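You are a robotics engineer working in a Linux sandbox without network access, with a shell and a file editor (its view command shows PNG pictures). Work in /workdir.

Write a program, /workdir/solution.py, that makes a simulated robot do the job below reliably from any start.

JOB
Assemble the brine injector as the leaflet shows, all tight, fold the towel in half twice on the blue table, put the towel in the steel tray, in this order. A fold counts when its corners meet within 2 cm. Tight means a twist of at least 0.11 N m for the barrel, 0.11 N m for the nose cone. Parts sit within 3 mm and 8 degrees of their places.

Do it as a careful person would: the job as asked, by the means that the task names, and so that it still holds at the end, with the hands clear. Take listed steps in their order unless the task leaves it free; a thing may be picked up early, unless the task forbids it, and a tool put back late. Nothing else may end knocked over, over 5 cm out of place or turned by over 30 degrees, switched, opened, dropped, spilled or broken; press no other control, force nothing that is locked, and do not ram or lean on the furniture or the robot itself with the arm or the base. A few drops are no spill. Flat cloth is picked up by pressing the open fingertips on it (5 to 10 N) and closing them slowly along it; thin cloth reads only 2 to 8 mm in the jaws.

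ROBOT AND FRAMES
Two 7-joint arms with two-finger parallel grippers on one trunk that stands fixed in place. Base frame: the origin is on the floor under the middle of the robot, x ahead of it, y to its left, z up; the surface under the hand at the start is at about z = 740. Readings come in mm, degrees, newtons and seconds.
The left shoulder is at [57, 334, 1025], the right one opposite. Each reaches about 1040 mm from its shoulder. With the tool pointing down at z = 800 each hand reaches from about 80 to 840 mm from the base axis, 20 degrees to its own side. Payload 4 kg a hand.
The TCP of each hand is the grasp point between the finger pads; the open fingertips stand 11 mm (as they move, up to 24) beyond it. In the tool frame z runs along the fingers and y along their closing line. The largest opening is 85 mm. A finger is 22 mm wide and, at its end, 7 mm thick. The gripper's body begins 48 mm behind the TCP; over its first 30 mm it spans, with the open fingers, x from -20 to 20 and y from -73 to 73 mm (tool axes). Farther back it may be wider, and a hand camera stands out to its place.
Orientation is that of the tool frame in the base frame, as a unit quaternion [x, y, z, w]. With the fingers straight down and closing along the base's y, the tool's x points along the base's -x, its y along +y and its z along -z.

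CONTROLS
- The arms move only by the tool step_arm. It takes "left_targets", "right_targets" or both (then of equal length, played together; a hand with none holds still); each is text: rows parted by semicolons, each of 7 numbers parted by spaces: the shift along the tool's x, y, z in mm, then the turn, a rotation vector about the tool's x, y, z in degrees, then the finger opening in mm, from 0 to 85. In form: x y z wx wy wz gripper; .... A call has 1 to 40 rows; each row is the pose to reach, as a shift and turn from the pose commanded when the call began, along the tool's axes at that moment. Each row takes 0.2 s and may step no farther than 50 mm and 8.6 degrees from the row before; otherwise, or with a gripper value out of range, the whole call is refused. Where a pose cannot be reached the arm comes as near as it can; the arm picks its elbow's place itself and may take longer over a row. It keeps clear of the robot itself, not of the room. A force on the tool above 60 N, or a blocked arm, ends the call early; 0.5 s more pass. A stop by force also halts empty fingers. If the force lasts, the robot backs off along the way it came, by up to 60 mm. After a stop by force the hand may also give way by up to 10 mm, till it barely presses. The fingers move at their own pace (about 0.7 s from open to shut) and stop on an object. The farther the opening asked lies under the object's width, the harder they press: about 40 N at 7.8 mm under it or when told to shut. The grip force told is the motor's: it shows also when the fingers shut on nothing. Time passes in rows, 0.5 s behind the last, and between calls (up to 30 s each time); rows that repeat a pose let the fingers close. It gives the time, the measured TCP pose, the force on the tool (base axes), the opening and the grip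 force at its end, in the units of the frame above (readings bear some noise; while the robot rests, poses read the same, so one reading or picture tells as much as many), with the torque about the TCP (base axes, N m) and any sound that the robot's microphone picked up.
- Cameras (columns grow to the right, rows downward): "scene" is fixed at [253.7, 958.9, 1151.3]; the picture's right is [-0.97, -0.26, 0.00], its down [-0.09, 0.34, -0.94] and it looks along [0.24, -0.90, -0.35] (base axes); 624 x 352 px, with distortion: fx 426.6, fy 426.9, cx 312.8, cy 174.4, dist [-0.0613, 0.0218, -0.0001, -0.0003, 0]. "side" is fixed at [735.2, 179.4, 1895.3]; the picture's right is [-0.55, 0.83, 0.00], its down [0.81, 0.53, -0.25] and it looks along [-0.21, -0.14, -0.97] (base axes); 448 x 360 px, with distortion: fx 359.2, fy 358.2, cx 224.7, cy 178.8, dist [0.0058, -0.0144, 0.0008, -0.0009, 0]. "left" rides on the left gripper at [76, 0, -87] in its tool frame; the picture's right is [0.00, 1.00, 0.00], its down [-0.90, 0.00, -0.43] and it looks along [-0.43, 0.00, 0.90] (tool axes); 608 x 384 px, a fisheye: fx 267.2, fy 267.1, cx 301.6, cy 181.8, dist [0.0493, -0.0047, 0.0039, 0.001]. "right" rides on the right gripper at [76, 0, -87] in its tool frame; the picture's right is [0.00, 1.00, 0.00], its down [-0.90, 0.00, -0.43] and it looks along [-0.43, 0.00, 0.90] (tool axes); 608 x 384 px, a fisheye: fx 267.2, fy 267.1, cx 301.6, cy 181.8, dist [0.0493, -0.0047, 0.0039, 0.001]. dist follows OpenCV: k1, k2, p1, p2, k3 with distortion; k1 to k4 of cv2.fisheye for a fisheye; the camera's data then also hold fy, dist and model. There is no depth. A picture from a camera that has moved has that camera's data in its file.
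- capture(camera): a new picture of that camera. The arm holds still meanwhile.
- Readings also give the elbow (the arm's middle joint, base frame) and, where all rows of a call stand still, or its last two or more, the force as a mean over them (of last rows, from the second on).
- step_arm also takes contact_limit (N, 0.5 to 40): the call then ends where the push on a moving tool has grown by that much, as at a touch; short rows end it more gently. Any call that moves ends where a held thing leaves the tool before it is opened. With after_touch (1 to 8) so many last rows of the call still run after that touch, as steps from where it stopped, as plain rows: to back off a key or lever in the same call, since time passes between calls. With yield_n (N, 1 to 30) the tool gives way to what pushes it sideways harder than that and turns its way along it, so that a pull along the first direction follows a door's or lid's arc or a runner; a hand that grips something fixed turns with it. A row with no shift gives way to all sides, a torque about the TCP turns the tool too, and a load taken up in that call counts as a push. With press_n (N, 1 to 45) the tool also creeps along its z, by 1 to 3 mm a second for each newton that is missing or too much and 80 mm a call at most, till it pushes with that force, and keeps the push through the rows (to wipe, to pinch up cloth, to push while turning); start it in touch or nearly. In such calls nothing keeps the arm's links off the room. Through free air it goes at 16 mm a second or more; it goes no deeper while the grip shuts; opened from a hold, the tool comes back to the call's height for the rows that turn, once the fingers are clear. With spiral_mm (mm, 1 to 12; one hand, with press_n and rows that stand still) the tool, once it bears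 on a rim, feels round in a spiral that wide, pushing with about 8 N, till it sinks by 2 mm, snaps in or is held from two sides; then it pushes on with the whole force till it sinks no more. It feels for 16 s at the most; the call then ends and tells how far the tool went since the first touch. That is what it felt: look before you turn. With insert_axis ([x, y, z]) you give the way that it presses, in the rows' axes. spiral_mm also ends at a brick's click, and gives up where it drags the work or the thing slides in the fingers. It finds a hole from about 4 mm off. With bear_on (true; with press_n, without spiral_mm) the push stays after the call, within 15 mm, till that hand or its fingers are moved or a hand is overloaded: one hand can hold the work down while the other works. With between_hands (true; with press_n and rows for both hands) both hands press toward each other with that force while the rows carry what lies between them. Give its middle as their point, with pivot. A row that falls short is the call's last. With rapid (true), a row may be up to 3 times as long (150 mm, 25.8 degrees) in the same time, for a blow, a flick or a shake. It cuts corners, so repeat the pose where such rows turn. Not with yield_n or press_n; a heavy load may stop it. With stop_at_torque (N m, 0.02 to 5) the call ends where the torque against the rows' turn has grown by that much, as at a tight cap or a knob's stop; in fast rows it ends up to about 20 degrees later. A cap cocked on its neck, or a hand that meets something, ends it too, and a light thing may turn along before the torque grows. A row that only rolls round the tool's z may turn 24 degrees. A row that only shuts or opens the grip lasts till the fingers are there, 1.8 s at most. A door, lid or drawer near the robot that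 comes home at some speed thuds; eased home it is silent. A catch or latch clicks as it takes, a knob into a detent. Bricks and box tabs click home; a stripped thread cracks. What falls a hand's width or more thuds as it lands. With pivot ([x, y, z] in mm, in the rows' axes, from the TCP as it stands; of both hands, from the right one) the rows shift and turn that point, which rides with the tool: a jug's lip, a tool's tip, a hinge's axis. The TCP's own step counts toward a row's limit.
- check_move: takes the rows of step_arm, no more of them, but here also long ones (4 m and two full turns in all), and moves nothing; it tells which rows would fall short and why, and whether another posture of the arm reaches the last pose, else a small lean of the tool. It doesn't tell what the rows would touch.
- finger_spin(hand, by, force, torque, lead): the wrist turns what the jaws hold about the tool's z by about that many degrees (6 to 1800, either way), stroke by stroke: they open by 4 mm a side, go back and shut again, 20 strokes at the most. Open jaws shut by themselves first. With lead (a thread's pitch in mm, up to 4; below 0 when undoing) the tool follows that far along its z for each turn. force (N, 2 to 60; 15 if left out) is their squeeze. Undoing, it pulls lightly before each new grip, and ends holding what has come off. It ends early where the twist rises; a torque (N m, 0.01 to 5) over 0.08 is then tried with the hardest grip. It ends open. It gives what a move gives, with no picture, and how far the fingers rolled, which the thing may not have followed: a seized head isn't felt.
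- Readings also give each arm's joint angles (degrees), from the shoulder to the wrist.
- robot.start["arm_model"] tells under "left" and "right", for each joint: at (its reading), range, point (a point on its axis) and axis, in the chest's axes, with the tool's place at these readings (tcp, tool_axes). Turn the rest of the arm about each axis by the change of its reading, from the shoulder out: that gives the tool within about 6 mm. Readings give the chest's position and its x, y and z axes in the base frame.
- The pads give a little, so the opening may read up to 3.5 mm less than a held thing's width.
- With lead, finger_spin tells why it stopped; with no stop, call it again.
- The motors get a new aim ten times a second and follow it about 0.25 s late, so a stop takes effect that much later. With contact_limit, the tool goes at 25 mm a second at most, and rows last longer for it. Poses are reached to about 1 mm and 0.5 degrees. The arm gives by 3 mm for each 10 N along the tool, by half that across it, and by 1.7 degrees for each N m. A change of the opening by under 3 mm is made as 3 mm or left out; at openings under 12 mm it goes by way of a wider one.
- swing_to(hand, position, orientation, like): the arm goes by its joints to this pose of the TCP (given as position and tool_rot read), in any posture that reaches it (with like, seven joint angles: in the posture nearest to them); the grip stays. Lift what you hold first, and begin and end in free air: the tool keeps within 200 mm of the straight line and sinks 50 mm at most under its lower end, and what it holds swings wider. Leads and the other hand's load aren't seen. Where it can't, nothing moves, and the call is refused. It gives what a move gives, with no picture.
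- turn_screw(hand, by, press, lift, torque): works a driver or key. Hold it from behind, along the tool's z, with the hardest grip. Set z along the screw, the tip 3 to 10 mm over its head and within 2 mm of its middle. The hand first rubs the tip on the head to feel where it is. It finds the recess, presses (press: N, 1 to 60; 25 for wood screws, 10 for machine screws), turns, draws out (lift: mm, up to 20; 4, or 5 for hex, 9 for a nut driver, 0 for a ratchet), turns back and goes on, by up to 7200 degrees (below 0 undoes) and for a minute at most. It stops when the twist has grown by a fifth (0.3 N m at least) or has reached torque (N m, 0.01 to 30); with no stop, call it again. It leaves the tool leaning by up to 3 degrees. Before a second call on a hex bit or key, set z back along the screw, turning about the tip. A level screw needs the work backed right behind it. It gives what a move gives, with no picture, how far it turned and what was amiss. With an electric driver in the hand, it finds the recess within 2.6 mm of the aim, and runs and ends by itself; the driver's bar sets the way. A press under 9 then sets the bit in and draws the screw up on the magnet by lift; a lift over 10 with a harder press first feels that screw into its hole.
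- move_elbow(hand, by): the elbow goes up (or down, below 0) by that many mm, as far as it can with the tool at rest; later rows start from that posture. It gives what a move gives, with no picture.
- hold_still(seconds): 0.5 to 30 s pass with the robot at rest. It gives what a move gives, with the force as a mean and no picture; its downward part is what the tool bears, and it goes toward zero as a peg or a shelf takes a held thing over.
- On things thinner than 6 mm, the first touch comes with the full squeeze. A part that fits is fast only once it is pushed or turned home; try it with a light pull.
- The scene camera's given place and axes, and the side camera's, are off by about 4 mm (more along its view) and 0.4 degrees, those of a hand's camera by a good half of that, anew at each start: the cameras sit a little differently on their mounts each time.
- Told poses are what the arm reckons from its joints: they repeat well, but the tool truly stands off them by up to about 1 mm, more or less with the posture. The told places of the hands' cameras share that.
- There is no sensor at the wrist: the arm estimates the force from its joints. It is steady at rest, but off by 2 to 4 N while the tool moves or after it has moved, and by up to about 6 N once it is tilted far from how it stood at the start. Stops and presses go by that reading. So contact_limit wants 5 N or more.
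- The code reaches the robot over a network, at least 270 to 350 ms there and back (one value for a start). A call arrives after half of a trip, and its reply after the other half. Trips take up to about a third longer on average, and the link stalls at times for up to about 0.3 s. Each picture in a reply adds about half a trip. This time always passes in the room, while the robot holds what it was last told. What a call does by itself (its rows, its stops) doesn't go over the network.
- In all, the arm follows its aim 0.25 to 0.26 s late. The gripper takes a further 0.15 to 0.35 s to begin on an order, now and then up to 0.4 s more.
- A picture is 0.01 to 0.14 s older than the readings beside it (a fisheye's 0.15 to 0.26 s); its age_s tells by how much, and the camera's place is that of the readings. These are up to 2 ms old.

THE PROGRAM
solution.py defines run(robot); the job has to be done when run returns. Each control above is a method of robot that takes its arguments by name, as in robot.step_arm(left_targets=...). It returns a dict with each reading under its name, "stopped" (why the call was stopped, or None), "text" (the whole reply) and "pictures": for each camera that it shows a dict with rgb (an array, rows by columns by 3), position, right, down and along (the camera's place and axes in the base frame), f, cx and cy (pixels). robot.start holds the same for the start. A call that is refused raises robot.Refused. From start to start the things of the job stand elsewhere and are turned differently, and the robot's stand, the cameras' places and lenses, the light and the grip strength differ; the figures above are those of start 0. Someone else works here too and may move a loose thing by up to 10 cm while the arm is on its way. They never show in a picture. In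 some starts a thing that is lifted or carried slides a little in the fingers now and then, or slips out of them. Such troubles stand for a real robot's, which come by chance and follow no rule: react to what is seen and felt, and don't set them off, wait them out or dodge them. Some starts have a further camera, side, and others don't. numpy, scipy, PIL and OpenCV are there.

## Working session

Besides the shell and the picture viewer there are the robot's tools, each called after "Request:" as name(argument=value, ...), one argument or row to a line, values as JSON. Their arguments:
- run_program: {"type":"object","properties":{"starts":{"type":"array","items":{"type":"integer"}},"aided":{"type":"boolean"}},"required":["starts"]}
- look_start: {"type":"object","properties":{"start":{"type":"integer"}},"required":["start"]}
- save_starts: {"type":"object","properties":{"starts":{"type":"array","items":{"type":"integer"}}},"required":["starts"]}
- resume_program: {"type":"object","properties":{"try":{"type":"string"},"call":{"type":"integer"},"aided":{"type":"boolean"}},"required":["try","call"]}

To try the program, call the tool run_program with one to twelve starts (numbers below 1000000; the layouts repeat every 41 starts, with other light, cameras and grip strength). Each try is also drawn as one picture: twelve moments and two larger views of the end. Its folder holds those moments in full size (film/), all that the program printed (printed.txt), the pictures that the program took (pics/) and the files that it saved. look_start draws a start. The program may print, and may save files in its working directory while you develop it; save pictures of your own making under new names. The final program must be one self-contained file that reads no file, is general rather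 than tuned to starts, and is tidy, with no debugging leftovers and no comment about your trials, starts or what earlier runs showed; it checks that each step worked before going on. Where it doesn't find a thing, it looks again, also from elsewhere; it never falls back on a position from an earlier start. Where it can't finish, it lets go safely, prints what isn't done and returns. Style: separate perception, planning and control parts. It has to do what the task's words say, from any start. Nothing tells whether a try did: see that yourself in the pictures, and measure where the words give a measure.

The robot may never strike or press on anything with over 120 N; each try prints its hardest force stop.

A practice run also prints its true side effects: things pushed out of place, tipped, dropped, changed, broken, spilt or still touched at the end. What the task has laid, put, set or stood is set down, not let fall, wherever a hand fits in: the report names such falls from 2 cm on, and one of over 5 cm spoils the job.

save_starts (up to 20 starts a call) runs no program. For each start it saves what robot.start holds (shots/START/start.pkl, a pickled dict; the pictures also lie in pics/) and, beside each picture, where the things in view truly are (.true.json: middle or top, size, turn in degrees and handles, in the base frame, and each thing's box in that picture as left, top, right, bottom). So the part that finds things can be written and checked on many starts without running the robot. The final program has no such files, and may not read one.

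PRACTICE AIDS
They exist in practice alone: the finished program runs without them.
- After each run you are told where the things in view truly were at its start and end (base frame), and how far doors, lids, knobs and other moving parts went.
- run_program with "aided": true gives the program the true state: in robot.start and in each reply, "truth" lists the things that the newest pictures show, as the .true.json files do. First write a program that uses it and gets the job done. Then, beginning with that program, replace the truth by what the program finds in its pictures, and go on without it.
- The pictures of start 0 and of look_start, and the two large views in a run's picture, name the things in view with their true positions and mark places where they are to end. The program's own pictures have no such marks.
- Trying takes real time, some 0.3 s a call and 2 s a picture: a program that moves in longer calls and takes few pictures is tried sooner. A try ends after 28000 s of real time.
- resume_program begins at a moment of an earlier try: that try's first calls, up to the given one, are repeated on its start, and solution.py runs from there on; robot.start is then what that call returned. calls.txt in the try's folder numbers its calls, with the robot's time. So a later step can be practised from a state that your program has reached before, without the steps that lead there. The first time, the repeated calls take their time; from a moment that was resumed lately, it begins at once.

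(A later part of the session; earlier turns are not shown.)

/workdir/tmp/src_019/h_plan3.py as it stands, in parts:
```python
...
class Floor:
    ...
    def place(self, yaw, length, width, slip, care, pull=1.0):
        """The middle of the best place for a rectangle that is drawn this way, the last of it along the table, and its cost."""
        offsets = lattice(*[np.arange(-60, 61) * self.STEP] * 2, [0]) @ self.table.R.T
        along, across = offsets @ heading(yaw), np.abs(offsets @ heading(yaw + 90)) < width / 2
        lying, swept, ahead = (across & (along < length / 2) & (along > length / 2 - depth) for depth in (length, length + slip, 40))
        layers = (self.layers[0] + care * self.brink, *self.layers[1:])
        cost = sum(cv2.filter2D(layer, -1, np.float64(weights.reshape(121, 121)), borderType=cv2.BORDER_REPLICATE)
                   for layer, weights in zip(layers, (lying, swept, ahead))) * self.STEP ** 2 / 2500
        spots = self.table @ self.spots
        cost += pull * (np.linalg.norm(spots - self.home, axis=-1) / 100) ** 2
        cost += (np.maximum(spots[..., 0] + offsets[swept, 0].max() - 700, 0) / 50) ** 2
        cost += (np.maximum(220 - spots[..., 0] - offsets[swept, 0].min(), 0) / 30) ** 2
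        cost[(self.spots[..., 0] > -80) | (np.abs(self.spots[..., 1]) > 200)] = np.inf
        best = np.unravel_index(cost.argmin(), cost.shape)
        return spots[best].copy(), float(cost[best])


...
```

```bash
cd /workdir && cat src/j_scout.py; sed -n 265,290p src/h_plan.py; grep -n "def presses_of" -A32 src/h_plan2.py; grep -n "def level_under" -A12 src/*.py; cat tools/build.sh tools/sub.py tools/dry.sh
```

```text
# ---------------------------------------------------------------------------
# Control: looking for things
# ---------------------------------------------------------------------------

class Scout:
    """Finds the things with the hands' cameras."""

    SEARCH_ORDER = (CAP, CONE, PISTON, COLLAR, GUARD, NEEDLE, PLUNGER, NOZZLE, BARREL, SPRING)

    def __init__(self, rig):
        self.rig, self.things = rig, rig.things
        self.doubted = []

    def overview(self):
        """Find the large things from high up; returns the views."""
        rig = self.rig
        views = [rig.view(arm, rig.robot.start["pictures"][arm.name]) for arm in rig.arms]
        table, _ = locate_table(views)

        def over(y):
            places = lattice((-30, -80, -130, -200), (160, 180, 200), (-20, -30))
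            return [Pose(table.p + (dx, y, 325), down(yaw, pitch)) for dx, yaw, pitch in places], np.arange(len(places)) / 12

        for left, right in ((330, -170), (130, -370), (450, -20)):
            with rig.avoiding(Body(Shape(Box((0, -600, 0), (340, 500, 265))), table)):
                rig.lead(rig.left, rig.choices(rig.left, *over(left)), 85, over(right))
            views += [rig.look(arm) for arm in rig.arms]
            for i, arm in enumerate(rig.arms if len(views) == 4 else ()):
                arm.mount = camera_mount(views[i::2], arm.width)
                for view in views[i::2]:
                    view.pose = view.pose @ arm.mount
            found = find_furniture(views)
            missing = [name for name, (_, score) in found.items() if score < 0.45]
            if not missing:
                self.things.update({name: body for name, (body, _) in found.items()})
                return views
        raise Failure(f"the {missing[0]} is not to be found")

    def survey(self):
        """Find everything that the job needs."""
        rig, things = self.rig, self.things
        far = self.overview()
        table, middle = things["table top"].pose, things["stand"].pose @ vec(-10, 0, 35)
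        with rig.avoiding(Body(Shape(Box((-340, -130, 0), (300, 615, 135))), table)):
            views = [self.look_down(table @ vec(x, 360, 0), 300) for x in (20, -130, -270)]
            for yaw in (230, 130):
                places = lattice((240, 265, 290), yaw + vec(-15, 0, 15), (-15, 0, 15))
                poses = [viewpoint(middle, distance, down(*angles)) for distance, *angles in places]
                views.append(self.look_from(rig.left, poses, places[:, 0] / 40))
        stand, _ = refine(things["stand"], views[-2:], (5, 5, 1.5, 0, 0, 2), reaches=(5, 3, 2, 1.5))
        things["stand"] = stand.at(stand.pose.shifted((TABLE_Z - stand.pose.p[2]) * Z))
        things["towel"] = find_towel(views + far[2:], things) or self.hunt_towel()
        for part in self.SEARCH_ORDER:
            body, score = search(part, views + far[2:3], things, self.doubt)
            if score > 0.7 * part.least_score:
                things[part.name] = body
        for part in self.SEARCH_ORDER:
            if part.name not in things:
                self.hunt(part, things["board"].middle)
        self.note_pegs(things[PLUNGER.name].middle - things["board"].middle)

    def note_pegs(self, way):
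        """The board's holders; it looks the same from both ends, but the plunger's lies this way."""
        pose = self.things["board"].pose
        self.things["pegs"] = Body(BOARD_PEGS, pose @ Pose(np.zeros(3), turn(Z, 180 * (pose.R[:, 0] @ way < 0))))

    def mind_board(self, view):
        """Look for the board anew if this view shows the bare table where it was."""
        pixels = view.project(self.things["board"].pose @ frame_points((-145, -50), (145, 50), 10, 12)[None])
        bare = sample(view.likeness("blue"), pixels)[(sample(np.float32(view.open_to_view), pixels) > 0.9) & view.shows(pixels)]
        if (bare > 0.7).sum() > max(4, len(bare) / 5):
            with contextlib.suppress(Failure):
                self.find_again("board", find_board)
                self.note_pegs(self.things["pegs"].pose.R[:, 0])
            return False
        return True

    def look_from(self, arm, poses, costs, opening=85):
        rig = self.rig
        rig.lead(arm, rig.choices(arm, poses, costs), opening, rig.aside(rig.other(arm), poses[costs.argmin()].p), stay=True)
        return rig.look(arm)

    def look_down(self, spot, distance):
        """A view from above of the table round a spot."""
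        places = lattice(distance + vec(0, 40, 80), (120, 150, 180, 210, 240), range(-50, 11, 10))
        poses = [viewpoint(vec(*spot[:2], TABLE_Z), far, down(*angles), 14) for far, *angles in places]
        costs = np.abs(places - (distance, 180, -10)) @ (1 / vec(60, 30, 20))
        return self.look_from(self.rig.left if spot[1] > -60 else self.rig.right, poses, costs)

    def close_look(self, arm, part, other_pose):
        """A near and open view of a part, that makes a good pair with one from another pose of the hand."""
        body = self.things[part.name]
        places = lattice((170, 210, 260), range(0, 360, 20), (0, -20, 20, -40, -60))
        poses = [viewpoint(body.middle, distance, down(*angles), 4) for distance, *angles in places]
        points = body.pose @ body.shape.samples(15)
        screens = [other for other in self.rig.planner.obstacles(part.name, "table", "board", "pegs")
                   if other.distance(body.middle[None])[0] < 120]
        costs = [6 * unseen(points[::max(1, len(points) // 12)], pose, screens) + other_pose.gap(pose)[1] / 60
                 + abs(angle_between(pose @ CAMERA.p - body.middle, other_pose @ CAMERA.p - body.middle) - 45) / 12 for pose in poses]
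        facing = np.abs(units(np.array([pose @ CAMERA.p for pose in poses]) - body.middle) @ body.axis)
        costs += places[:, 0] / 40 + 20 * self.doubt(body) * self.rig.chance.random(len(poses))
        return self.look_from(arm, poses, costs + 30 * (part.bore > 0) * shortfall(facing, 0.9), max(arm.opening, 25))

    def doubt(self, body):
        """What it counts against a match that closer looks there have shown no such part."""
        return 0.12 * sum(other.shape is body.shape and norm(other.middle - body.middle) < 20 for other in self.doubted)

    def confirm(self, part, views):
        """Set a part's pose by these views, the newest last; if they don't show it there, look for it. Tells which."""
        known = self.things[part.name]
        body, score = recognise(part, views, known.middle, self.things, 12)
        if body and not part.sheer:
            score = min(score, 1.3 * match([Evidence(views[-1], part, self.things)], body, (1.5,)))
        if body and score > part.least_score * max(1 - 2 * self.doubt(known), 0.5):
            self.things[part.name] = part.at(matched(part, known.pose, body.pose))
            return self.mind_board(views[-1])
        self.doubted.append(self.things.pop(part.name))
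        self.mind_board(views[-1])
        self.hunt(part, known.middle)
        return False

    def reconsider(self, part, arm):
        """Look again at a part that can't be got at where it seems to be; in the end, look for it elsewhere."""
        self.doubted.append(self.things[part.name])
        with contextlib.suppress(Blocked):
            if self.doubt(self.doubted[-1]) < 0.3:
                first = self.close_look(arm, part, arm.pose)
                self.confirm(part, [first, self.close_look(arm, part, arm.pose)])
                return
        del self.things[part.name]
        self.hunt(part, self.things["board"].middle)

    def round_of_views(self, spot, distance):
        """Views of the table, of a spot first and then of all the rest, the nearest first."""
        spots = self.things["table top"].pose @ lattice((-230, -20, 190), (-470, -160, 150, 460), [0])
        for place in [spot, *sorted(spots, key=lambda place: norm(place - spot))]:
            try:
                view = self.look_down(place, distance)
            except Trouble:
                continue
            yield view

    def hunt(self, part, spot):
        """Look for a part that is not where it was."""
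        def doubt(body):
            return self.doubt(body) + np.clip((norm((body.middle - spot)[:2]) - 120) / 1500, 0, 0.15)

        best, views = (None, 0.0), []
        for view in self.round_of_views(spot, 290):
            views = [*views[-1:], view]
            best = max(best, search(part, views, self.things, doubt), key=lambda found: found[1])
            if best[1] > part.least_score + 0.05:
                break
        if best[1] < 0.5 * part.least_score:
            raise Failure(f"the {part.name} is not to be found")
        self.things[part.name] = best[0]

    def hunt_towel(self):
        for view in self.round_of_views(self.things["table top"].pose @ vec(-200, 0, 0), 400):
            towel = find_towel([view], self.things)
            if towel:
                return towel
        raise Failure("the towel is not to be found")

    def find_again(self, name, finder):
        """Look where one of the large loose things is now."""
        for view in self.round_of_views(self.things[name].middle, 380):
            body, score = finder([view.without(self.things["leaflet"], self.things["stand"])])
            if score > 0.55:
                self.things[name] = body
                return
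        raise Failure(f"the {name} is not to be found")
        return chosen


def viewpoint(target, distance, R, above=8.0):
    """The tool pose, turned as R, whose camera has the target so many degrees above the middle of its picture."""
    return Pose(target - distance * (R @ CAMERA.R @ turn(X, above) @ Z) - R @ CAMERA.p, R)


def unseen(points, pose, bodies):
    """The share of the points that these bodies hide from the camera of a hand at this pose."""
    return hidden(points, pose @ CAMERA.p, bodies).mean()


def through(poses, counts):
    """Poses on the straight lines between these, so many on each."""
    return [a.towards(b, (i + 1) / count) for (a, b), count in zip(itertools.pairwise(poses), counts) for i in range(count)]


def paces(paths, step, turn_by):
    """How many steps each leg takes where several paths are run in the same time."""
    needs = [[max(a.gap(b) / vec(step, turn_by)) for a, b in itertools.pairwise(path)] for path in paths]
    return np.maximum(np.ceil(np.max(needs, axis=0)), 1).astype(int)
87:def presses_of(part):
88-    """The lowest edge of the shut fingers on a part's top. The needle goes between them, and they bear on its hub."""
89-    width, top = (7.0, 19.5) if part is NEEDLE else (0.0, part.shape.height)
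90-    slants = [(down(0, tilt), tilt) for tilt in (0, 12, -12, 24, -24, 35, -35, 55, -55)]
91-    return [Hold(Pose(top * Z - R @ vec(-11 * np.sign(R[2, 0]), 0, fingertip(width)), R), width, (0, tilt), 45, abs(tilt) / 12)
92-            for R, tilt in slants]
93-
94-
95-def likenesses(part, pose, either_way=True):
96-    """The poses in which a part looks the same; the first has its y level."""
97-    if part.wings:
98-        return [pose @ Pose(np.zeros(3), turn(Z, spin)) for spin in (0, 180)]
99-    poses = [pose] + [upended(part, pose)] * (part.either_way_up and either_way and not part.ends_known)
100-    return [one @ Pose(np.zeros(3), turn(Z, bearing(one.R[2]) + spin)) for one in poses for spin in range(0, 360, 15)]
101-
102-
103-class Station:
104-    """One end of a transfer: the poses a part may have there, and how far it is lifted from them."""
105-
106-    def __init__(self, planner, arm, part, poses, lift=40.0, costs=0.0, caution=0.0):
107-        self.planner, self.arm, self.part, self.poses, self.lift, self.caution = planner, arm, part, poses, lift, caution
108-        self.costs = np.zeros(len(poses)) + costs
109-        self.p, self.R = np.array([pose.p for pose in poses]), np.array([pose.R for pose in poses])
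110-        self.guesses = {}
111-
112-    def guess(self, holds):
113-        """For each hold and pose a first guess of the cost, from the arm's reach and the table alone."""
114-        fresh = {hold.slant: hold for hold in sorted(holds, key=lambda hold: -hold.cost) if hold.slant not in self.guesses}
115-        for slant, hold in fresh.items():
116-            tools = [pose @ hold.tool for pose in self.poses]
117-            spans = np.array([norm(t.p - self.arm.kinematics.hand * t.R[:, 2] - self.arm.kinematics.shoulder) for t in tools])
118-            usable = np.flatnonzero((spans < 760) & (self.R[:, 2] @ hold.tool.R[:, 2] < 0.3))
119-            cost = np.full(len(tools), np.inf)
src/g_parts.py:108:def level_under(point, things):
src/g_parts.py-109-    """The height of what a thing at this point rests on."""
src/g_parts.py-110-    tops = [things[name].pose.p[2] + things[name].shape.pieces[0].high[2] for name in ("board", "stand", "tray") if name in things
src/g_parts.py-111-            and things[name].shape.pieces[0].distance(things[name].pose.inverse() @ vec(*point[:2], TABLE_Z + 2)) < 0]
src/g_parts.py-112-    return max(tops, default=TABLE_Z)
src/g_parts.py-113-
src/g_parts.py-114-
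src/g_parts.py-115-def resting(part, middle, R, level):
src/g_parts.py-116-    """The pose of a part turned as R, its middle over a point, its lowest point on a level."""
src/g_parts.py-117-    lowest = ((part.shape.vertices - part.shape.middle) @ R[2]).min()
src/g_parts.py-118-    return Pose(vec(*middle[:2], level - lowest) - R @ part.shape.middle, R)
src/g_parts.py-119-
src/g_parts.py-120-
#!/bin/sh
cd /workdir
if [ -n "$1" ]; then cat src/*.py exp/dbg.py "$@" > solution.py; else cat src/*.py > solution.py; fi
python -m py_compile solution.py && wc -l solution.py
def sub(p,a,b):
    p='/workdir/'+p; s=open(p).read(); assert s.count(a)==1,(p,a,s.count(a)); open(p,'w').write(s.replace(a,b))
#!/bin/bash
# dry.sh EXTRA STARTS... : dry run on the kinematic stand-in
cd /workdir; X=$1; shift; [ "$X" = - ] && X=
tools/build.sh exp/e8.py exp/which.py tmp/fk3.py $X >/dev/null; cp solution.py tmp/sol_fake.py
SOL=/workdir/tmp/sol_fake.py tools/par.sh tools/fake.py "$@" 2>&1 | grep -v "^At the\|^FAIL\|^The " | cut -c1-400
```

```bash
cd /workdir && cat src/c_things.py; head -30 src/a_geom.py; grep -n "def find_towel" -A25 src/*.py; cat exp/e8.py | head -5; ls exp tmp/fk*.py
```

```text
# ---------------------------------------------------------------------------
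# The hand and the things of the job. Parts are given upright, as assembled, with z = 0 at their lower end.
# ---------------------------------------------------------------------------

TABLE_Z = 740.0
CAMERA = Pose(vec(76, 0, -87), turn(Y, -25.73) @ turn(Z, 90))


def fingertip(opening):
    """How far the fingertips stand beyond the TCP."""
    return math.sqrt(57.15 ** 2 - (opening / 2 - 5.4) ** 2) - 32.5


def hand_shape(opening):
    """The parts of a hand that can hide things from a camera."""
    half, tip = opening / 2, fingertip(opening)
    sides = [box for s in (-1, 1) for box in (
        Box((-11.5, s * half, tip - 38), (11.5, s * (half + 7.5), tip + 0.5)),
        Box((-9.5, s * half, tip - 38), (9.5, s * (half + 13), tip - 6)),
        Box((-19, s * half, tip - 62), (19, s * (half + 34), tip - 35)))]
    return Shape(*sides, Box((-20, -45, -100), (20, 45, -47)), Lathe((45, -310), (40, -100)),
                 Box((62, -20, -118), (100, 20, -92)))


def on_table(x, y, yaw=0.0):
    return Pose(vec(x, y, TABLE_Z), turn(Z, yaw))


TABLE = Body(Shape(Box((-1500, -1500, -200), (1500, 1500, 0))), on_table(0, 0))
TABLE_TOP = Shape(Box((-350, -625, -1), (350, 625, 0)))
PLATE = Shape(Box((-70, -55, 0), (40, 55, 12)))
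FORKS = Shape(*(Box((8.6 * i, 22 * j, 12), (16.1 * i, 42 * j, 82.5)) for i in (-1, 1) for j in (-1, 1)),
              *(Box((-8.6, 29 * j, 12), (8.6, 42 * j, 22)) for j in (-1, 1)), Lathe((3.2, 12), (3.2, 20), at=(-52, 0)))
STAND = Shape(*PLATE.pieces, *FORKS.pieces)
BOARD = Shape(Box((-155, -60, 0), (155, 60, 10)))
BOARD_PEGS = Shape(*(Lathe((2.8, 10), (2.8, top), at=at) for at, top in (((0, -33), 19), ((0, 33), 31), ((-60, 33), 23))),
                   *(Box((125 + 9 * s, -28, 10), (125 + 14 * s, 28, 18)) for s in (-1, 1)))
TRAY = Shape(Box((-127, -107, 0), (127, 107, 4)), *(Box((123 * s, -107, 0), (127 * s, 107, 25)) for s in (-1, 1)),
             *(Box((-127, 103 * s, 0), (127, 107 * s, 25)) for s in (-1, 1)))
LEAFLET_LEAN = turn(Y, -63)
LEAFLET = Shape(Box((0, -212, -4), (298, 212, 2)))
LEAFLET_FOOT = Shape(Box((0, -212, 0), (200, 212, 3)))


@dataclasses.dataclass(frozen=True)
class Grip:
    """A stretch along a part's z that the pads may hold."""

    low: float
    high: float
    width: float
    azimuths: tuple = (0,)  # of the closing line, from the part's y
    wing: float = 0.0  # how far out along the part's y it lies
    cost: float = 0.0


@dataclasses.dataclass(eq=False)
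class Part:
    name: str
    colour: str
    pieces: tuple
    grips: tuple
    seat: float  # height of its lower end over the table, once assembled
    entry: float  # the same, where it first meets what takes it
    bearer: str  # the thing that takes it
    joint: str = "loose"  # or "push", "screw"
    place: float = 0.0  # along the stand's x
    slide: float = 0.0  # the last of its way, where no hand fits in
    bore: float = 0.0  # radius of a blind hole in the lower end
    either_way_up: bool = False  # as far as can be seen
    ends_known: bool = False  # set once it has been felt which end is which
    caution: float = 0.0  # extra room for the fingers, once they have met something beside it
    probes: tuple = ()  # where to try it, along the stand's x and y, if it catches; others feel round in a spiral
    wings: bool = False  # it has a side, along its y, that has to line up with the forks
    holder: tuple = ()  # where the drying board has a holder for it
    least_score: float = 0.42  # of a match that counts as seeing it
    sheer: bool = False  # one sees through it, so that a single view says little

    def __post_init__(self):
        self.shape = Shape(*self.pieces)
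        self.depth = self.entry - self.seat - self.slide

    def at(self, pose, play=(0,) * 6, frame=None):
        return Body(self.shape, pose, play, frame, self.colour)


PLUNGER = Part("plunger", "black", (Box((-8, -28, 0), (8, 28, 16)), Lathe((4, 16), (4, 119), colour="steel")),
               (Grip(70, 119, 8, tuple(range(0, 360, 30))),), 12, 83, "stand", wings=True, holder=(125, 0), least_score=0.27,
               probes=tuple((0, side * shift) for shift in (0.9, 1.8, 2.7) for side in (-1, 1)))
COLLAR = Part("dose collar", "purple", (Lathe((10.5, 0), (10.5, 14)),),
              (Grip(0, 14, 21),), 28, 131, "plunger", slide=26, either_way_up=True)
SPRING = Part("return spring", "steel", (Lathe((6.3, 0), (6.3, 28)),),
              (Grip(0, 28, 13.5),), 42, 131, "plunger", slide=5, either_way_up=True, least_score=0.3, sheer=True,
              probes=tuple(reach * heading(angle)[:2] for reach in (1.6, 3) for angle in (90, 270, 30, 210, 150, 330)))
CAP = Part("winged cap", "red", (Lathe((18, 0), (18, 7)), Lathe((13.3, 7), (13.3, 15)),
                                 Box((-7.5, 18, 0), (7.5, 40, 15)), Box((-7.5, -18, 0), (7.5, -40, 15))),
           (Grip(0, 7, 36, (60, 90, 120, 240, 270, 300)), *(Grip(0, 15, 15, (90, 270), wing, 4) for wing in (31, -31)),
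            Grip(0, 15, 80, (0, 180), cost=12)), 70, 131, "plunger", wings=True)
PISTON = Part("piston", "yellow", (Lathe((13, 0), (13, 16.5), (10, 19)),),
              (Grip(0, 16.5, 26),), 119, 131, "plunger", "push", bore=4)
BARREL = Part("barrel", "steel", (Lathe((16.5, 0), (16.5, 80)),),
              (Grip(0, 80, 33),), 77, 138, "piston", "screw", either_way_up=True, least_score=0.18)
CONE = Part("nose cone", "green", (Lathe((20.5, 0), (20.5, 15.5), (4.5, 23)), Lathe((3.6, 23), (3.6, 32))),
            (Grip(0, 15.5, 41),), 145, 157, "barrel", "screw")
NEEDLE = Part("needle", "brass", (Lathe((7, 0), (7, 17.5), (3, 20)), Lathe((1.9, 20), (1.9, 62), colour="steel")),
              (Grip(0, 17.5, 14),), 168, 177, "nose cone", "push", holder=(60, -33))
GUARD = Part("needle guard", "orange", (Lathe((7, 0), (7, 51.5), (6, 53)),),
             (Grip(0, 51.5, 14),), 183, 231, "needle", "push", bore=4)
NOZZLE = Part("wide nozzle", "black", (Lathe((7.5, 0), (7.5, 20)), Lathe((3.5, 20), (3.5, 40))),
              (Grip(0, 20, 15), Grip(23, 40, 7, cost=4)), 12, 20, "stand", "push", place=-52)
PARTS = (PLUNGER, COLLAR, SPRING, CAP, PISTON, BARREL, CONE, NEEDLE, GUARD, NOZZLE)
PART_NAMED = {part.name: part for part in PARTS}
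import contextlib
import copy
import dataclasses
import functools
import itertools
import math
import re

import cv2
import numpy as np
from scipy import ndimage, spatial
from scipy.spatial.transform import Rotation

# ---------------------------------------------------------------------------
# Geometry (millimetres and degrees throughout)
# ---------------------------------------------------------------------------

X, Y, Z = np.eye(3)


def vec(*values):
    return np.array(values, float)


def unit(v):
    v = np.asarray(v, float)
    return v / max(np.linalg.norm(v), 1e-12)


def norm(v):
src/f_furniture.py:95:def find_towel(views, things):
src/f_furniture.py-96-    """The towel, by its red stripes on white, or None."""
src/f_furniture.py-97-    views = [view.without(things["leaflet"], things["stand"]) for view in views]
src/f_furniture.py-98-    stripe, white = (TopView(views, lambda view: view.likeness(colour), TABLE_Z + 12) for colour in ("stripe", "white"))
src/f_furniture.py-99-    layers = [np.uint8(np.nan_to_num(top.values) > 0.45) for top in (stripe, white)]
src/f_furniture.py-100-    checked = (layers[0] | layers[1]) & cv2.dilate(layers[0], disc(5)) & cv2.dilate(layers[1], disc(3))
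src/f_furniture.py-101-    checked = cv2.morphologyEx(checked & (things["table top"].distance(stripe.points) < 30), cv2.MORPH_CLOSE, disc(2))
src/f_furniture.py-102-    labels, count = ndimage.label(cv2.morphologyEx(checked, cv2.MORPH_OPEN, disc(2)))
src/f_furniture.py-103-    sizes = ndimage.sum(layers[0], labels, range(1, count + 1))
src/f_furniture.py-104-    return heap_round(stripe.points[labels == 1 + sizes.argmax()], 55) if count and sizes.max() > 100 else None
src/f_furniture.py-105-
src/f_furniture.py-106-
src/f_furniture.py-107-def find_board(views):
src/f_furniture.py-108-    board, score = locate_slab(views, "wood", (-155, -60), (155, 60), 10, np.arange(-90, 90, 5))
src/f_furniture.py-109-    return refine(Body(BOARD, board, colour="wood"), views, (8, 8, 0, 0, 0, 3))[0], score
src/f_furniture.py-110-
src/f_furniture.py-111-
src/f_furniture.py-112-def find_tray(views):
src/f_furniture.py-113-    tray, score = locate_slab(views, "white", (-127, -107), (127, 107), 20, np.arange(-90, 90, 6))
src/f_furniture.py-114-    return refine(Body(TRAY, tray, colour="steel"), views, (8, 8, 0, 0, 0, 3))[0], score
src/f_furniture.py-115-
src/f_furniture.py-116-
src/f_furniture.py-117-def find_furniture(views):
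src/f_furniture.py-118-    """The large things by name, each with the score of its match."""
src/f_furniture.py-119-    table, score = locate_table(views)
src/f_furniture.py-120-    found = {"table top": (refine(Body(TABLE_TOP, table, colour="blue"), views, (15, 15, 0, 0, 0, 2))[0], score),
def tb(n):
    t = TRUTH[n]; return 'truth %s t%d y%d z%s' % (t['centre'], t['tilt'], t['yaw'], t['foot_top_z'])
def tw():
    t = TRUTH['towel']; c = np.array(t['own_corners'])
    return 'own %s open %s top %s' % ((c - [0, 0, 740]).astype(int).tolist(), t['lies_open'], t['top_z'] - 740), 'gaps', sorted(int(norm(a - b)) for a, b in itertools.combinations(c, 2)), {k: v for k, v in t.items() if k not in ('name', 'centre', 'corners', 'own_corners', 'lies_open', 'top_z', 'box')} or ''
tmp/fk.py
tmp/fk2.py
tmp/fk3.py
tmp/fk4.py
tmp/fk5.py
tmp/fk6.py

exp:
base0.py
dbg.py
e1.py
e10.py
e11.py
e12.py
e13.py
e14.py
e15.py
e2.py
e3.py
e4.py
e5.py
e6.py
e7.py
e8.py
e9.py
which.py
```

```bash
cd /workdir && python tmp/ov.py 2>&1 | cut -c1-60,90-130 | head -70; grep -h "SEATED" runs/01[6-9]_start*/log.txt | awk '{print}' | grep -E "piston|barrel|cone|needle|guard|nozzle" | sed -E 's/SEATED ([a-z ]+) \[.*rise (-?[0-9.]+) sup ([0-9.-]+).*/\1|\2|\3/' | sort | awk -F'|' '{n[$1]++; if(!($1 in mn)||$3<mn[$1])mn[$1]=$3; if(!($1 in mx)||$2>mx[$1])mx[$1]=$2; s[$1]=s[$1]" "$2"/"$3} END{for(k in n) print k,n[k],"minsup",mn[k],"maxrise",mx[k], s[k]}' | cut -c1-420
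```

```text
28  0  | true top 109 bot 120 seen 122 pk 32                 true top  91 bot  91 seen  95 pk 19     
 0  0  | true top 109 bot 117 seen 120 pk 27                 true top  95 bot  92 seen  99 pk 22     
16  0  | true top 119 bot 114 seen 118 pk 22                 true top  96 bot  96 seen  98 pk 21     
16  1  | true top 106 bot  92 seen 113 pk 21                 true top  95 bot  79 seen  96 pk 22     
 6  0  | true top  97 bot 114 seen 116 pk 25                 true top  90 bot  92 seen  94 pk 20     
40  0  | true top 110 bot 109 seen 116 pk 22                 true top 107 bot  93 seen 109 pk 30     
40  1  | true top 108 bot 108 seen 114 pk 22                 true top 103 bot  83 seen 108 pk 30     
40  2  | true top 104 bot 107 seen 111 pk 22                 true top 111 bot  98 seen 112 pk 28     
40  3  | true top 107 bot 108 seen 114 pk 22                 true top 105 bot  94 seen 106 pk 26     
40  4  | true top 104 bot 104 seen 111 pk 22                 true top 106 bot  92 seen 107 pk 29     
40  5  | true top 108 bot 111 seen 114 pk 22                 true top 105 bot  96 seen 106 pk 24     
40  6  | true top 109 bot 109 seen 115 pk 22                 true top  93 bot 104 seen 103 pk 26     
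40  7  | true top 112 bot 108 seen 115 pk 22                 true top 106 bot  95 seen 105 pk 26     
40  8  | true top 124 bot 121 seen 130 pk 22                 true top  91 bot 105 seen 106 pk 28     
40  9  | true top 110 bot 105 seen 114 pk 22                 true top  87 bot 104 seen 107 pk 28     
40 10  | true top 102 bot  96 seen 107 pk 22                 true top  94 bot 110 seen 110 pk 31     
40 11  | true top 112 bot 107 seen 116 pk 22                 true top  92 bot 108 seen 107 pk 31     
40 12  | true top 113 bot 109 seen 117 pk 22                 true top  95 bot 107 seen 106 pk 27     
40 13  | true top 108 bot 106 seen 113 pk 22                 true top  89 bot  98 seen 104 pk 24     
40 14  | true top 105 bot 103 seen 109 pk 22                 true top  96 bot  88 seen 101 pk 23     
40 15  | true top  95 bot  92 seen  97 pk 21                 true top  89 bot  94 seen  97 pk 21     
40 16  | true top 107 bot 107 seen 110 pk 22                 true top 100 bot 104 seen 106 pk 22     
81  0  | true top 110 bot 110 seen 112 pk 21                 true top 110 bot 107 seen 113 pk 20     
81  1  | true top  95 bot  96 seen  97 pk 20                 true top  93 bot  88 seen  96 pk 20     
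81  2  | true top 102 bot  96 seen 102 pk 24                 true top  93 bot  89 seen  96 pk 21     
81  3  | true top 104 bot  96 seen 104 pk 26                 true top  93 bot  90 seen  96 pk 21     
81  4  | true top 107 bot  95 seen 105 pk 31                 true top  91 bot  87 seen  90 pk 21     
81  5  | true top 105 bot  91 seen 103 pk 32                 true top  92 bot  90 seen  88 pk 21     
81  6  | true top 111 bot 122 seen 120 pk 32                 true top 105 bot 101 seen 107 pk 21     
81  7  | true top 112 bot 115 seen 112 pk 23                 true top  98 bot  97 seen  95 pk 22     
81  8  | true top 125 bot 126 seen 123 pk 22                 true top 113 bot 111 seen 114 pk 21     
81  9  | true top 104 bot  95 seen 107 pk 19               . true top  89 bot 104 seen 109 pk 30     
38  0  | true top 108 bot 106 seen 111 pk 21                 true top  93 bot 108 seen 110 pk 32     
38  1  | true top 110 bot 108 seen 113 pk 20                 true top  95 bot 108 seen 109 pk 32     
38  2  | true top  93 bot  91 seen  97 pk 20                 true top  82 bot  98 seen 102 pk 33     
38  3  | true top 121 bot 113 seen 123 pk 26                 true top  97 bot  93 seen 100 pk 22     
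38  4  | true top 113 bot 119 seen 124 pk 24                 true top  82 bot  97 seen 100 pk 32     
79  0  | true top 105 bot 106 seen 110 pk 22                 true top 102 bot 107 seen 109 pk 23     
79  1  | true top 105 bot 104 seen 110 pk 22                 true top  99 bot 102 seen 108 pk 23     
79  2  | true top 105 bot 104 seen 109 pk 22                 true top 103 bot 105 seen 109 pk 21     
79  3  | true top 105 bot 105 seen 107 pk 21                 true top  95 bot  93 seen  98 pk 22     
79  4  | true top 106 bot 108 seen 107 pk 21                 true top 107 bot 106 seen 108 pk 19     
79  5  | true top 104 bot  98 seen 103 pk 21                 true top  98 bot 100 seen 103 pk 24     
79  6  | true top 107 bot 102 seen 104 pk 22                 true top  94 bot  96 seen  96 pk 21     
79  7  | true top 115 bot 111 seen 114 pk 22                 true top 113 bot 113 seen 116 pk 21     
79  8  | true top 104 bot 107 seen 105 pk 22                 true top 104 bot 106 seen 104 pk 20     
79  9  | true top 102 bot 105 seen 104 pk 22                 true top  97 bot 103 seen 105 pk 25     
79 10  | true top  98 bot  98 seen 100 pk 21                 true top  85 bot  92 seen  92 pk 29     
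79 11  | true top  82 bot  84 seen  88 pk 20                 true top  80 bot  91 seen  89 pk 31     
79 12  | true top 102 bot  97 seen  97 pk 21                 true top  81 bot  95 seen 101 pk 33     
wide nozzle 6 minsup 0.67 maxrise 0.9  0.0/0.80 0.1/0.67 0.4/0.80 0.5/0.72 0.5/0.81 0.9/0.68
needle guard 8 minsup 0.01 maxrise 3.0  -0.1/0.01 -0.1/0.01 -0.5/0.86 1.8/0.95 2.2/0.93 2.3/0.95 2.4/0.84 3.0/0.88
barrel 7 minsup 0.67 maxrise 1.2  -0.3/0.73 -0.4/0.70 -0.4/0.70 -1.4/0.75 -2.0/0.79 -2.1/0.71 1.2/0.67
piston 7 minsup 0.76 maxrise 1.8  -0.1/0.76 -1.4/0.88 -1.5/0.98 -1.9/0.96 0.9/0.82 1.4/0.95 1.8/0.96
nose cone 7 minsup 0.78 maxrise 0.4  -0.3/0.87 -0.8/0.88 -0.8/0.92 0.2/0.78 0.3/0.84 0.3/0.90 0.4/0.83
needle 7 minsup 0.02 maxrise 0.5  -0.0/0.52 -0.1/0.56 -0.2/0.60 -0.8/0.02 0.1/0.57 0.3/0.64 0.5/0.73
```

```bash
cd /workdir && python tmp/f2.py 019 28 0 16 6 81 79 35 2>&1 | cut -c1-220 | head -80
```

```text
28 1230 fold2 lean 30 way 90.0 rect 170 185 51 | before -144, -85, 4  -142, -87, 1   151, -91, 1   150, -90, 3  | after  10,  0, 8   12,  2, 5  -29,  6, 1    6, -9, 1 
0 1212 fold2 lean 30 way 90.0 rect 162 185 31 | before  154, -83, 1   151, -85, 1  -146, -84, 2  -140, -85, 1  | after -14, 10, 6    1,  1, 2    6, -7, 5    5, -5, 1 
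16 1196 fold2 lean 30 way -90.0 rect 178 196 77 | before  156,  85, 3   152,  87, 3  -144,  85, 2  -142,  80, 1  | after   7,-24, 2   15, 43, 1   20, 40, 3  -43,-60, 1 
6 1277 fold2 lean 30 way 90.0 rect 161 185 26 | before -143, -80,14  -144, -76, 2   150, -89, 1   135, -76,13  | after   6, -3,16    2, -2, 8  -20, -1, 6   12,  7, 1 
```

```bash
cd /workdir && grep -h -E "^.*CY (variant|lifted)" runs/019_start{40,38,79,81,28,0,16,6}/log.txt | sed -E 's/.*CY //' | paste - - | sed -E 's/np.float64//g' | cut -c1-230 | head -60; ls runs | grep 019 | tr '\n' ' '
```

```text
variant (80, 10, 0.0, False, 20, 6.0, 0.0) [('right', (1, 0)), ('left', (-1, 14))]	lifted True [4.8, 4.0] [[-110, -72, 10], [-96, -76, 8], [107, -88, 4], [106, -90, 3]]
variant (80, 10, 0.0, False, 20, 6.0, 0.0) [('right', (1, 0)), ('left', (-1, 14))]	lifted True [4.3, 10.0] [[-105, -88, 10], [-85, -92, 7], [108, -81, 5], [108, -82, 3]]
variant (66, 10, 0.0, False, 20, 6.0, 0.0) [('right', (1, 0)), ('left', (-1, 14))]	lifted True [4.0, 3.6] [[-112, -84, 6], [-99, -87, 6], [104, -89, 5], [107, -90, 3]]
variant (80, 6, 0.0, False, 20, 6.0, 0.0) [('right', (1, 0)), ('left', (-1, 14))]	lifted True [10.0, 8.4] [[-107, -85, 5], [-96, -86, 5], [106, -85, 5], [107, -86, 3]]
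variant (80, 10, 40, False, 20, 6.0, 0.0) [('right', (1, 0)), ('left', (-1, 14))]	lifted True [6.5, 5.2] [[-67, -85, 5], [-53, -87, 6], [144, -91, 4], [144, -92, 2]]
variant (80, 10, 0.0, False, 20, 13, 0.0) [('right', (1, 0)), ('left', (-1, 26))]	lifted True [10.3, 4.3] [[-107, -78, 5], [-98, -80, 5], [107, -81, 5], [110, -83, 3]]
variant (80, 10, 0.0, False, 20, 3, 0.0) [('right', (1, 0)), ('left', (-1, 26))]	lifted True [9.6, 5.2] [[-107, -79, 4], [-96, -82, 5], [107, -82, 5], [107, -84, 3]]
variant (80, 10, 0.0, False, 20, 6.0, 0.0) [('right', (1, 0)), ('left', (-1, 26))]	lifted True [10.0, 6.0] [[-108, -80, 5], [-97, -82, 5], [111, -81, 4], [108, -82, 3]]
variant (66, 10, 0.0, False, 20, 6.0, 0.0) [('right', (1, 0)), ('left', (-1, 26))]	lifted True [4.8, 5.2] [[-106, -87, 5], [-91, -90, 6], [125, -77, 4], [122, -80, 2]]
variant (80, 6, 0.0, False, 20, 6.0, 0.0) [('right', (1, 0)), ('left', (-1, 26))]	lifted True [6.0, 5.5] [[-105, -92, 4], [-88, -94, 5], [109, -79, 4], [106, -81, 2]]
variant (80, 10, 0.0, False, 20, 13, 0.0) [('right', (1, 0)), ('left', (-1, 26))]	lifted True [10.3, 4.0] [[-112, -75, 5], [-96, -78, 6], [101, -79, 4], [96, -80, 2]]
variant (80, 10, 0.0, False, 20, 3, 0.0) [('right', (1, 0)), ('left', (-1, 26))]	lifted True [4.3, 5.2] [[-109, -81, 4], [-93, -85, 5], [112, -84, 4], [107, -85, 1]]
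variant (80, 10, 40, False, 20, 6.0, 0.0) [('right', (1, 0)), ('left', (-1, 26))]	lifted True [10.0, 4.8] [[-69, -77, 4], [-56, -80, 5], [152, -88, 3], [148, -88, 1]]
variant (80, 10, 0.0, False, 20, 13, 0.0) [('right', (1, 0)), ('left', (-1, 26))]	lifted True [6.5, 7.6] [[-99, -99, 4], [-89, -99, 5], [109, -81, 5], [106, -82, 3]]
variant (80, 6, 0.0, False, 20, 6.0, 0.0) [('right', (1, 0)), ('left', (-1, 26))]	lifted True [7.2, 8.4] [[-98, -99, 5], [-90, -99, 4], [104, -84, 4], [102, -83, 3]]
variant (80, 10, 0.0, False, 20, 6.0, 0.0) [('left', (1, 0)), ('right', (-1, 14))]	lifted True [6.0, 7.6] [[-92, -86, 4], [-88, -86, 5], [97, -83, 4], [95, -84, 2]]
variant (66, 10, 0.0, False, 20, 6.0, 0.0) [('left', (1, 0)), ('right', (-1, 14))]	lifted True [6.5, 6.5] [[-102, -82, 4], [-98, -81, 5], [111, -82, 5], [109, -82, 3]]
variant (80, 10, 0.0, False, 20, 13, 0.0) [('left', (1, 0)), ('right', (-1, 14))]	variant (80, 10, 0.0, False, 20, 6.0, 0.0) [('left', (-1, 0)), ('right', (-1, 26))]
lifted True [4.0, 3.2] [[-105, -94, 6], [-90, -98, 8], [112, -88, 5], [110, -89, 3]]	variant (80, 10, 40, False, 20, 6.0, 0.0) [('left', (-1, 0)), ('right', (-1, 26))]
lifted True [7.6, 3.6] [[-65, -77, 6], [-52, -81, 9], [154, -84, 5], [152, -84, 3]]	variant (80, 10, 0.0, False, 20, 3, 0.0) [('left', (-1, 0)), ('right', (-1, 26))]
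lifted True [9.2, 3.6] [[-95, -87, 6], [-79, -89, 9], [97, -81, 4], [95, -83, 3]]	variant (80, 10, 0.0, False, 20, 6.0, 0.0) [('left', (1, 14)), ('right', (1, 0))]
lifted True [3.6, 4.0] [[119, -83, 1], [111, -87, 1], [-100, -87, 3], [-96, -84, 1]]	variant (66, 10, 0.0, False, 20, 6.0, 0.0) [('left', (1, 14)), ('right', (1, 0))]
lifted True [3.6, 3.6] [[117, -100, 1], [111, -101, 2], [-86, -99, 7], [-100, -85, 1]]	variant (80, 10, 0.0, False, 20, 6.0, 0.0) [('left', (1, 14)), ('right', (-1, 0))]
lifted True [3.6, 5.6] [[108, 86, 5], [109, 84, 5], [-100, 84, 8], [-105, 85, 1]]	variant (80, 10, 40, False, 20, 6.0, 0.0) [('left', (1, 14)), ('right', (-1, 0))]
lifted True [3.2, 5.6] [[147, 85, 4], [148, 83, 5], [-57, 91, 9], [-60, 93, 1]]	variant (80, 6, 0.0, False, 20, 6.0, 0.0) [('left', (1, 14)), ('right', (-1, 0))]
lifted True [5.6, 4.8] [[105, 79, 4], [106, 77, 5], [-103, 83, 8], [-105, 85, 1]]	variant (80, 10, 0.0, False, 20, 3, 0.0) [('left', (1, 14)), ('right', (-1, 0))]
lifted True [3.2, 4.4] [[107, 84, 4], [107, 82, 5], [-94, 91, 11], [-92, 96, 1]]	variant (66, 10, 0.0, False, 20, 6.0, 0.0) [('left', (1, 14)), ('right', (-1, 0))]
lifted True [3.2, 5.6] [[108, 83, 5], [109, 81, 5], [-107, 79, 11], [-106, 83, 1]]	variant (80, 10, 0.0, False, 20, 13, 0.0) [('left', (1, 14)), ('right', (-1, 0))]
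lifted True [3.2, 5.6] [[108, 88, 6], [101, 86, 5], [-96, 93, 8], [-97, 96, 1]]	variant (80, 10, 0.0, False, 20, 6.0, 0.0) [('left', (1, 14)), ('right', (-1, 0))]
lifted False [2.8, 7.6] [[108, 76, 6], [103, 74, 6], [-94, 82, 8], [-95, 85, 1]]	variant (80, 10, 0.0, False, 20, 3, 0.0) [('left', (1, 14)), ('right', (-1, 0))]
lifted False [1.6, 3.2] [[116, 104, 6], [111, 102, 6], [-113, 98, 9], [-113, 101, 1]]	variant (66, 10, 0.0, False, 20, 6.0, 0.0) [('left', (1, 14)), ('right', (-1, 0))]
lifted False [2.4, 4.0] [[108, 79, 5], [105, 77, 6], [-104, 75, 9], [-106, 78, 1]]	variant (80, 10, 0.0, False, 20, 13, 0.0) [('left', (1, 14)), ('right', (-1, 0))]
lifted False [2.0, 6.0] [[106, 102, 5], [103, 100, 6], [-97, 101, 6], [-103, 101, 1]]	variant (80, 6, 0.0, False, 20, 6.0, 0.0) [('left', (1, 14)), ('right', (-1, 0))]
lifted False [1.6, 6.8] [[99, 113, 4], [100, 110, 5], [-84, 102, 6], [-91, 101, 1]]	variant (80, 10, 0.0, False, 20, 6.0, 0.0) [('left', (1, 14)), ('right', (-1, 0))]
lifted False [1.6, 4.4] [[86, 106, 4], [84, 102, 5], [-79, 90, 7], [-90, 87, 1]]	variant (80, 10, 40, False, 20, 6.0, 0.0) [('left', (1, 14)), ('right', (-1, 0))]
lifted False [0.0, 4.0] [[144, 101, 5], [139, 95, 5], [-40, 116, 7], [-54, 115, 1]]	variant (80, 10, 0.0, False, 20, 6.0, 0.0) [('right', (1, 0)), ('left', (-1, 14))]
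lifted True [4.0, 5.9] [[-112, -82, 7], [-109, -83, 1], [108, -88, 1], [108, -88, 3]]	variant (80, 10, 0.0, False, 20, 13, 0.0) [('right', (1, 0)), ('left', (-1, 14))]
lifted True [4.9, 4.9] [[-95, -81, 6], [-90, -82, 1], [95, -81, 1], [95, -84, 2]]	variant (80, 10, 0.0, False, 20, 3, 0.0) [('right', (1, 0)), ('left', (-1, 14))]
lifted True [4.0, 6.5] [[-95, -84, 6], [-91, -85, 1], [101, -81, 2], [95, -86, 2]]	variant (80, 10, 40, False, 20, 6.0, 0.0) [('right', (1, 0)), ('left', (-1, 14))]
lifted True [4.9, 7.2] [[-53, -85, 7], [-50, -86, 1], [145, -86, 2], [137, -91, 2]]	variant (80, 6, 0.0, False, 20, 6.0, 0.0) [('right', (1, 0)), ('left', (-1, 14))]
lifted True [4.0, 5.6] [[-93, -90, 7], [-89, -92, 1], [106, -79, 2], [94, -87, 2]]	variant (80, 10, 0.0, False, 20, 6.0, 0.0) [('right', (1, 0)), ('left', (-1, 14))]
lifted True [4.0, 4.3] [[-94, -83, 7], [-92, -83, 1], [103, -80, 2], [90, -88, 2]]	variant (66, 10, 0.0, False, 20, 6.0, 0.0) [('right', (1, 0)), ('left', (-1, 14))]
lifted False [2.9, 1.6] [[-108, -105, 7], [-103, -105, 1], [121, -80, 2], [110, -87, 3]]	variant (80, 10, 0.0, False, 20, 3, 0.0) [('right', (1, 0)), ('left', (-1, 14))]
lifted False [7.2, 2.3] [[-101, -69, 7], [-100, -70, 1], [113, -75, 2], [110, -78, 3]]	variant (80, 10, 0.0, False, 20, 6.0, 0.0) [('right', (1, 0)), ('left', (-1, 14))]
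lifted False [2.0, 1.6] [[-113, -109, 7], [-111, -109, 1], [126, -91, 2], [125, -93, 3]]	variant (80, 10, 0.0, False, 20, 6.0, 0.0) [('right', (1, 0)), ('left', (-1, 14))]
lifted True [4.3, 5.6] [[-107, -75, 6], [-93, -93, 9], [102, -93, 3], [93, -89, 1]]	variant (80, 10, 0.0, False, 20, 6.0, 0.0) [('left', (1, 0)), ('right', (1, -14))]
lifted True [3.4, 5.3] [[-89, -91, 5], [-89, -91, 2], [123, -81, 1], [112, -86, 2]]	variant (80, 10, 0.0, False, 20, 6.0, 0.0) [('left', (1, 0)), ('right', (-1, 14))]
lifted True [5.2, 6.4] [[121, -72, 1], [113, -75, 2], [-92, -91, 2], [-89, -91, 1]]	variant (80, 10, 0.0, False, 20, 6.0, 0.0) [('left', (1, 14)), ('right', (-1, 0))]
lifted True [10.3, 10.0] [[122, 77, 4], [117, 80, 3], [-94, 89, 4], [-94, 84, 2]]	variant (80, 10, 0.0, False, 20, 6.0, 0.0) [('right', (1, 14)), ('left', (-1, 0))]
lifted True [4.0, 4.8] [[105, 89, 8], [91, 73, 1], [-97, 83, 3], [-81, 86, 2]]	variant (80, 10, 0.0, False, 20, 6.0, 0.0) [('left', (1, 0)), ('right', (-1, 14))]
lifted True [3.8, 3.5] [[-87, -83, 14], [-89, -82, 2], [118, -77, 1], [101, -66, 13]]	
019_start0 019_start16 019_start23 019_start28 019_start29 019_start35 019_start38 019_start40 019_start6 019_start63 019_start79 019_start81 
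```

```bash
cd /workdir && for d in runs/01[3-9]_start*; do s=${d##*start}; n=$(grep -c "=====" $d/log.txt 2>/dev/null); [ "${n:-0}" -gt 0 ] && echo -n "${d#runs/0}:L$((s%41)):$n "; done | sed 's/_start/-/g'; echo; cat exp/dbg.py; cat tools/tl.sh tools/lv.sh
```

```text
13-17:L17:9 13-20:L20:11 13-28:L28:7 13-31:L31:2 14-28:L28:3 14-31:L31:10 15-14:L14:7 15-26:L26:10 15-39:L39:7 19-0:L0:10 19-16:L16:10 19-23:L23:10 19-28:L28:11 19-29:L29:11 19-35:L35:9 19-6:L6:11 


# ---- practice only ----
import pickle, time, traceback
np.set_printoptions(precision=1, suppress=True, linewidth=170)
LOG = open('log.txt', 'w')
TRUTH = {}
COUNT = [0]
TAG = ['']
PART = {p.name: p for p in PARTS}
def log(*a): print(*a, file=LOG, flush=True)
def take_truth(r):
    for t in r.get('truth') or []:
        TRUTH[{'steel tray': 'tray'}.get(t['name'], t['name'])] = t
class Spy:
    def __init__(self, robot):
        self.robot, self.start, self.Refused = robot, robot.start, robot.Refused
        self.last = robot.start; self.n = 0; self.rig = None
        take_truth(robot.start)
        pickle.dump(robot.start, open('start.pkl', 'wb'))
    def __getattr__(self, name):
        def call(**kw):
            t0 = self.last.get('t', 0)
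            try:
                r = getattr(self.robot, name)(**kw)
            except self.robot.Refused as e:
                log('REFUSED', name, {k: v for k, v in kw.items() if 'targets' not in k}, e); raise
            self.n += 1
            take_truth(r)
            if name == 'capture' and kw['camera'] == 'scene': pass
            elif name == 'capture':
                COUNT[0] += 1
                state = {k: v for k, v in self.last.items() if k not in ('pictures', 'text', 'truth', 'arm_model')}
                extra = {}
                if self.rig:
                    extra = dict(things={k: (b.pose.p, b.pose.R) for k, b in self.rig.things.items()},
                                 mounts={a.name: (a.mount.p, a.mount.R) for a in self.rig.arms},
                                 loads={a.name: a.load and (a.load.pose.p, a.load.pose.R) for a in self.rig.arms},
                                 table=dict(self.rig.table_colours))
                f = 'v%03d_%s_%s.pkl' % (COUNT[0], kw['camera'], TAG[0].replace(' ', '-'))
                pickle.dump({'pic': r['pictures'][kw['camera']], 'state': state, 'truth': r.get('truth'), **extra}, open(f, 'wb'))
                log('  #%d %s' % (self.n, f))
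            elif name == 'check_move':
                if 'every row is in reach' not in r['text']: log('  #%d check' % self.n, r['text'][:300])
            elif 'left_position' in r:
                dq = max(np.abs(np.array(r[h + '_joint angles']) - self.last[h + '_joint angles']).max() for h in ('left', 'right'))
                self.last = r
                hands = [h for h in ('left', 'right') if kw.get('hand') == h or h + '_targets' in kw] or ['left']
                text = [l for l in r['text'].split('\n') if l and not l.startswith(('t:', 'left_', 'right_', 'chest', 'truth')) and 'joints allow a turn' not in l]
                opts = {k: v for k, v in kw.items() if 'targets' not in k and k not in ('hand', 'position', 'orientation', 'like')}
                log('  #%d %s t=%.1f' % (self.n, name, r['t']), *['%s %s F%s w%.1f' % (h[0], np.array(r[h + '_position']), np.array(r[h + '_ft_force']), r[h + '_gripper_width']) for h in hands],
                    opts or '', 'rows %d' % (1 + [v for k, v in kw.items() if 'targets' in k][0].count(';')) if name == 'step_arm' else '', 'q%d' % dq, ' '.join(text)[:400], ('dq %.0f' % np.abs(np.array(r[kw['hand'] + '_joint angles']) - kw['like']).max()) if 'like' in kw else '')
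            return r
        return call
def true_body(name):
    t = TRUTH[name]; shape = PART[name].shape
    yaw = t['yaw'] + (90 if name in ('plunger', 'winged cap') else 0)
    R = turn(Z, yaw) @ turn(Y, t['tilt'])
    p = resting(PART[name], t['centre'], R, max(740, t['foot_top_z'][0])); q = Pose(np.array(t['centre']) - R @ shape.middle, R)
    return PART[name].at(p if abs(p.p[2] - q.p[2]) < 1.1 else q)
#!/bin/bash
# tl.sh RUN START... : one line for each handling of the towel
R=$1; shift
for s in "$@"; do echo "== $s"; python - "$R" "$s" <<'PY'
import sys,re
out=''
for l in open(f'/workdir/runs/{sys.argv[1]}_start{sys.argv[2]}/log.txt'):
    l=l.strip()
    if l.startswith('LOOK'):
        print(out); m=re.match(r'LOOK t=(\d+) folds (\d) area (\S+) rect (.*?) weaves \[(.*?)\] own.*open (\S+) top (\S+) gaps (\[.*?\])',l)
        out='t%s f%s a%s r%s %s o%s g%s'%(m[1],m[2],m[3],m[4],re.sub(r'[\[\] ]','',m[5].split('), (')[0]),m[6],m[8].replace(' ','') if m[2]!='0' else '') if m else l[:100]
    elif l.startswith('PLAN'): out+=' | '+re.sub(r"\[\('.*",'',re.sub(r'PLAN \S+ optcost|fold \[\] ','',l)).replace('  ',' ')+'/'.join(x[0]+p for x,p in re.findall(r"\('(\w+)'.*?\], (\d+)\)",l))
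    elif l.startswith('DRAW'): a=l.split(' ',3); out+=' '+a[2][0]+a[3].replace(' ','')
    elif l.startswith('TAUT'): out+=' taut'+l.split()[2]
    elif l.startswith(('PRINT','VARIANT','FAIL')): out+=' ## '+l[:80]
print(out)
PY
done
#!/bin/bash
# lv.sh run start [from-regex] [to-regex]: compact log
f=$(printf 'runs/%03d_start%d/log.txt' $1 $2)
sed -n "/${3:-.}/,/${4:-ZZZZ}/p" /workdir/$f | sed -E "s/(left|right) joints allow a turn about the tool's z of: \[[^]]*\]//g; s/: the force on the tool changed by as much as was asked; the commanded pose now lies on the row's line, as far along as the tool got/ TOUCH/; s/step_arm //; s/\{'contact_limit': ([0-9.]+)\}/cl\1/; s/ +/ /g"
```

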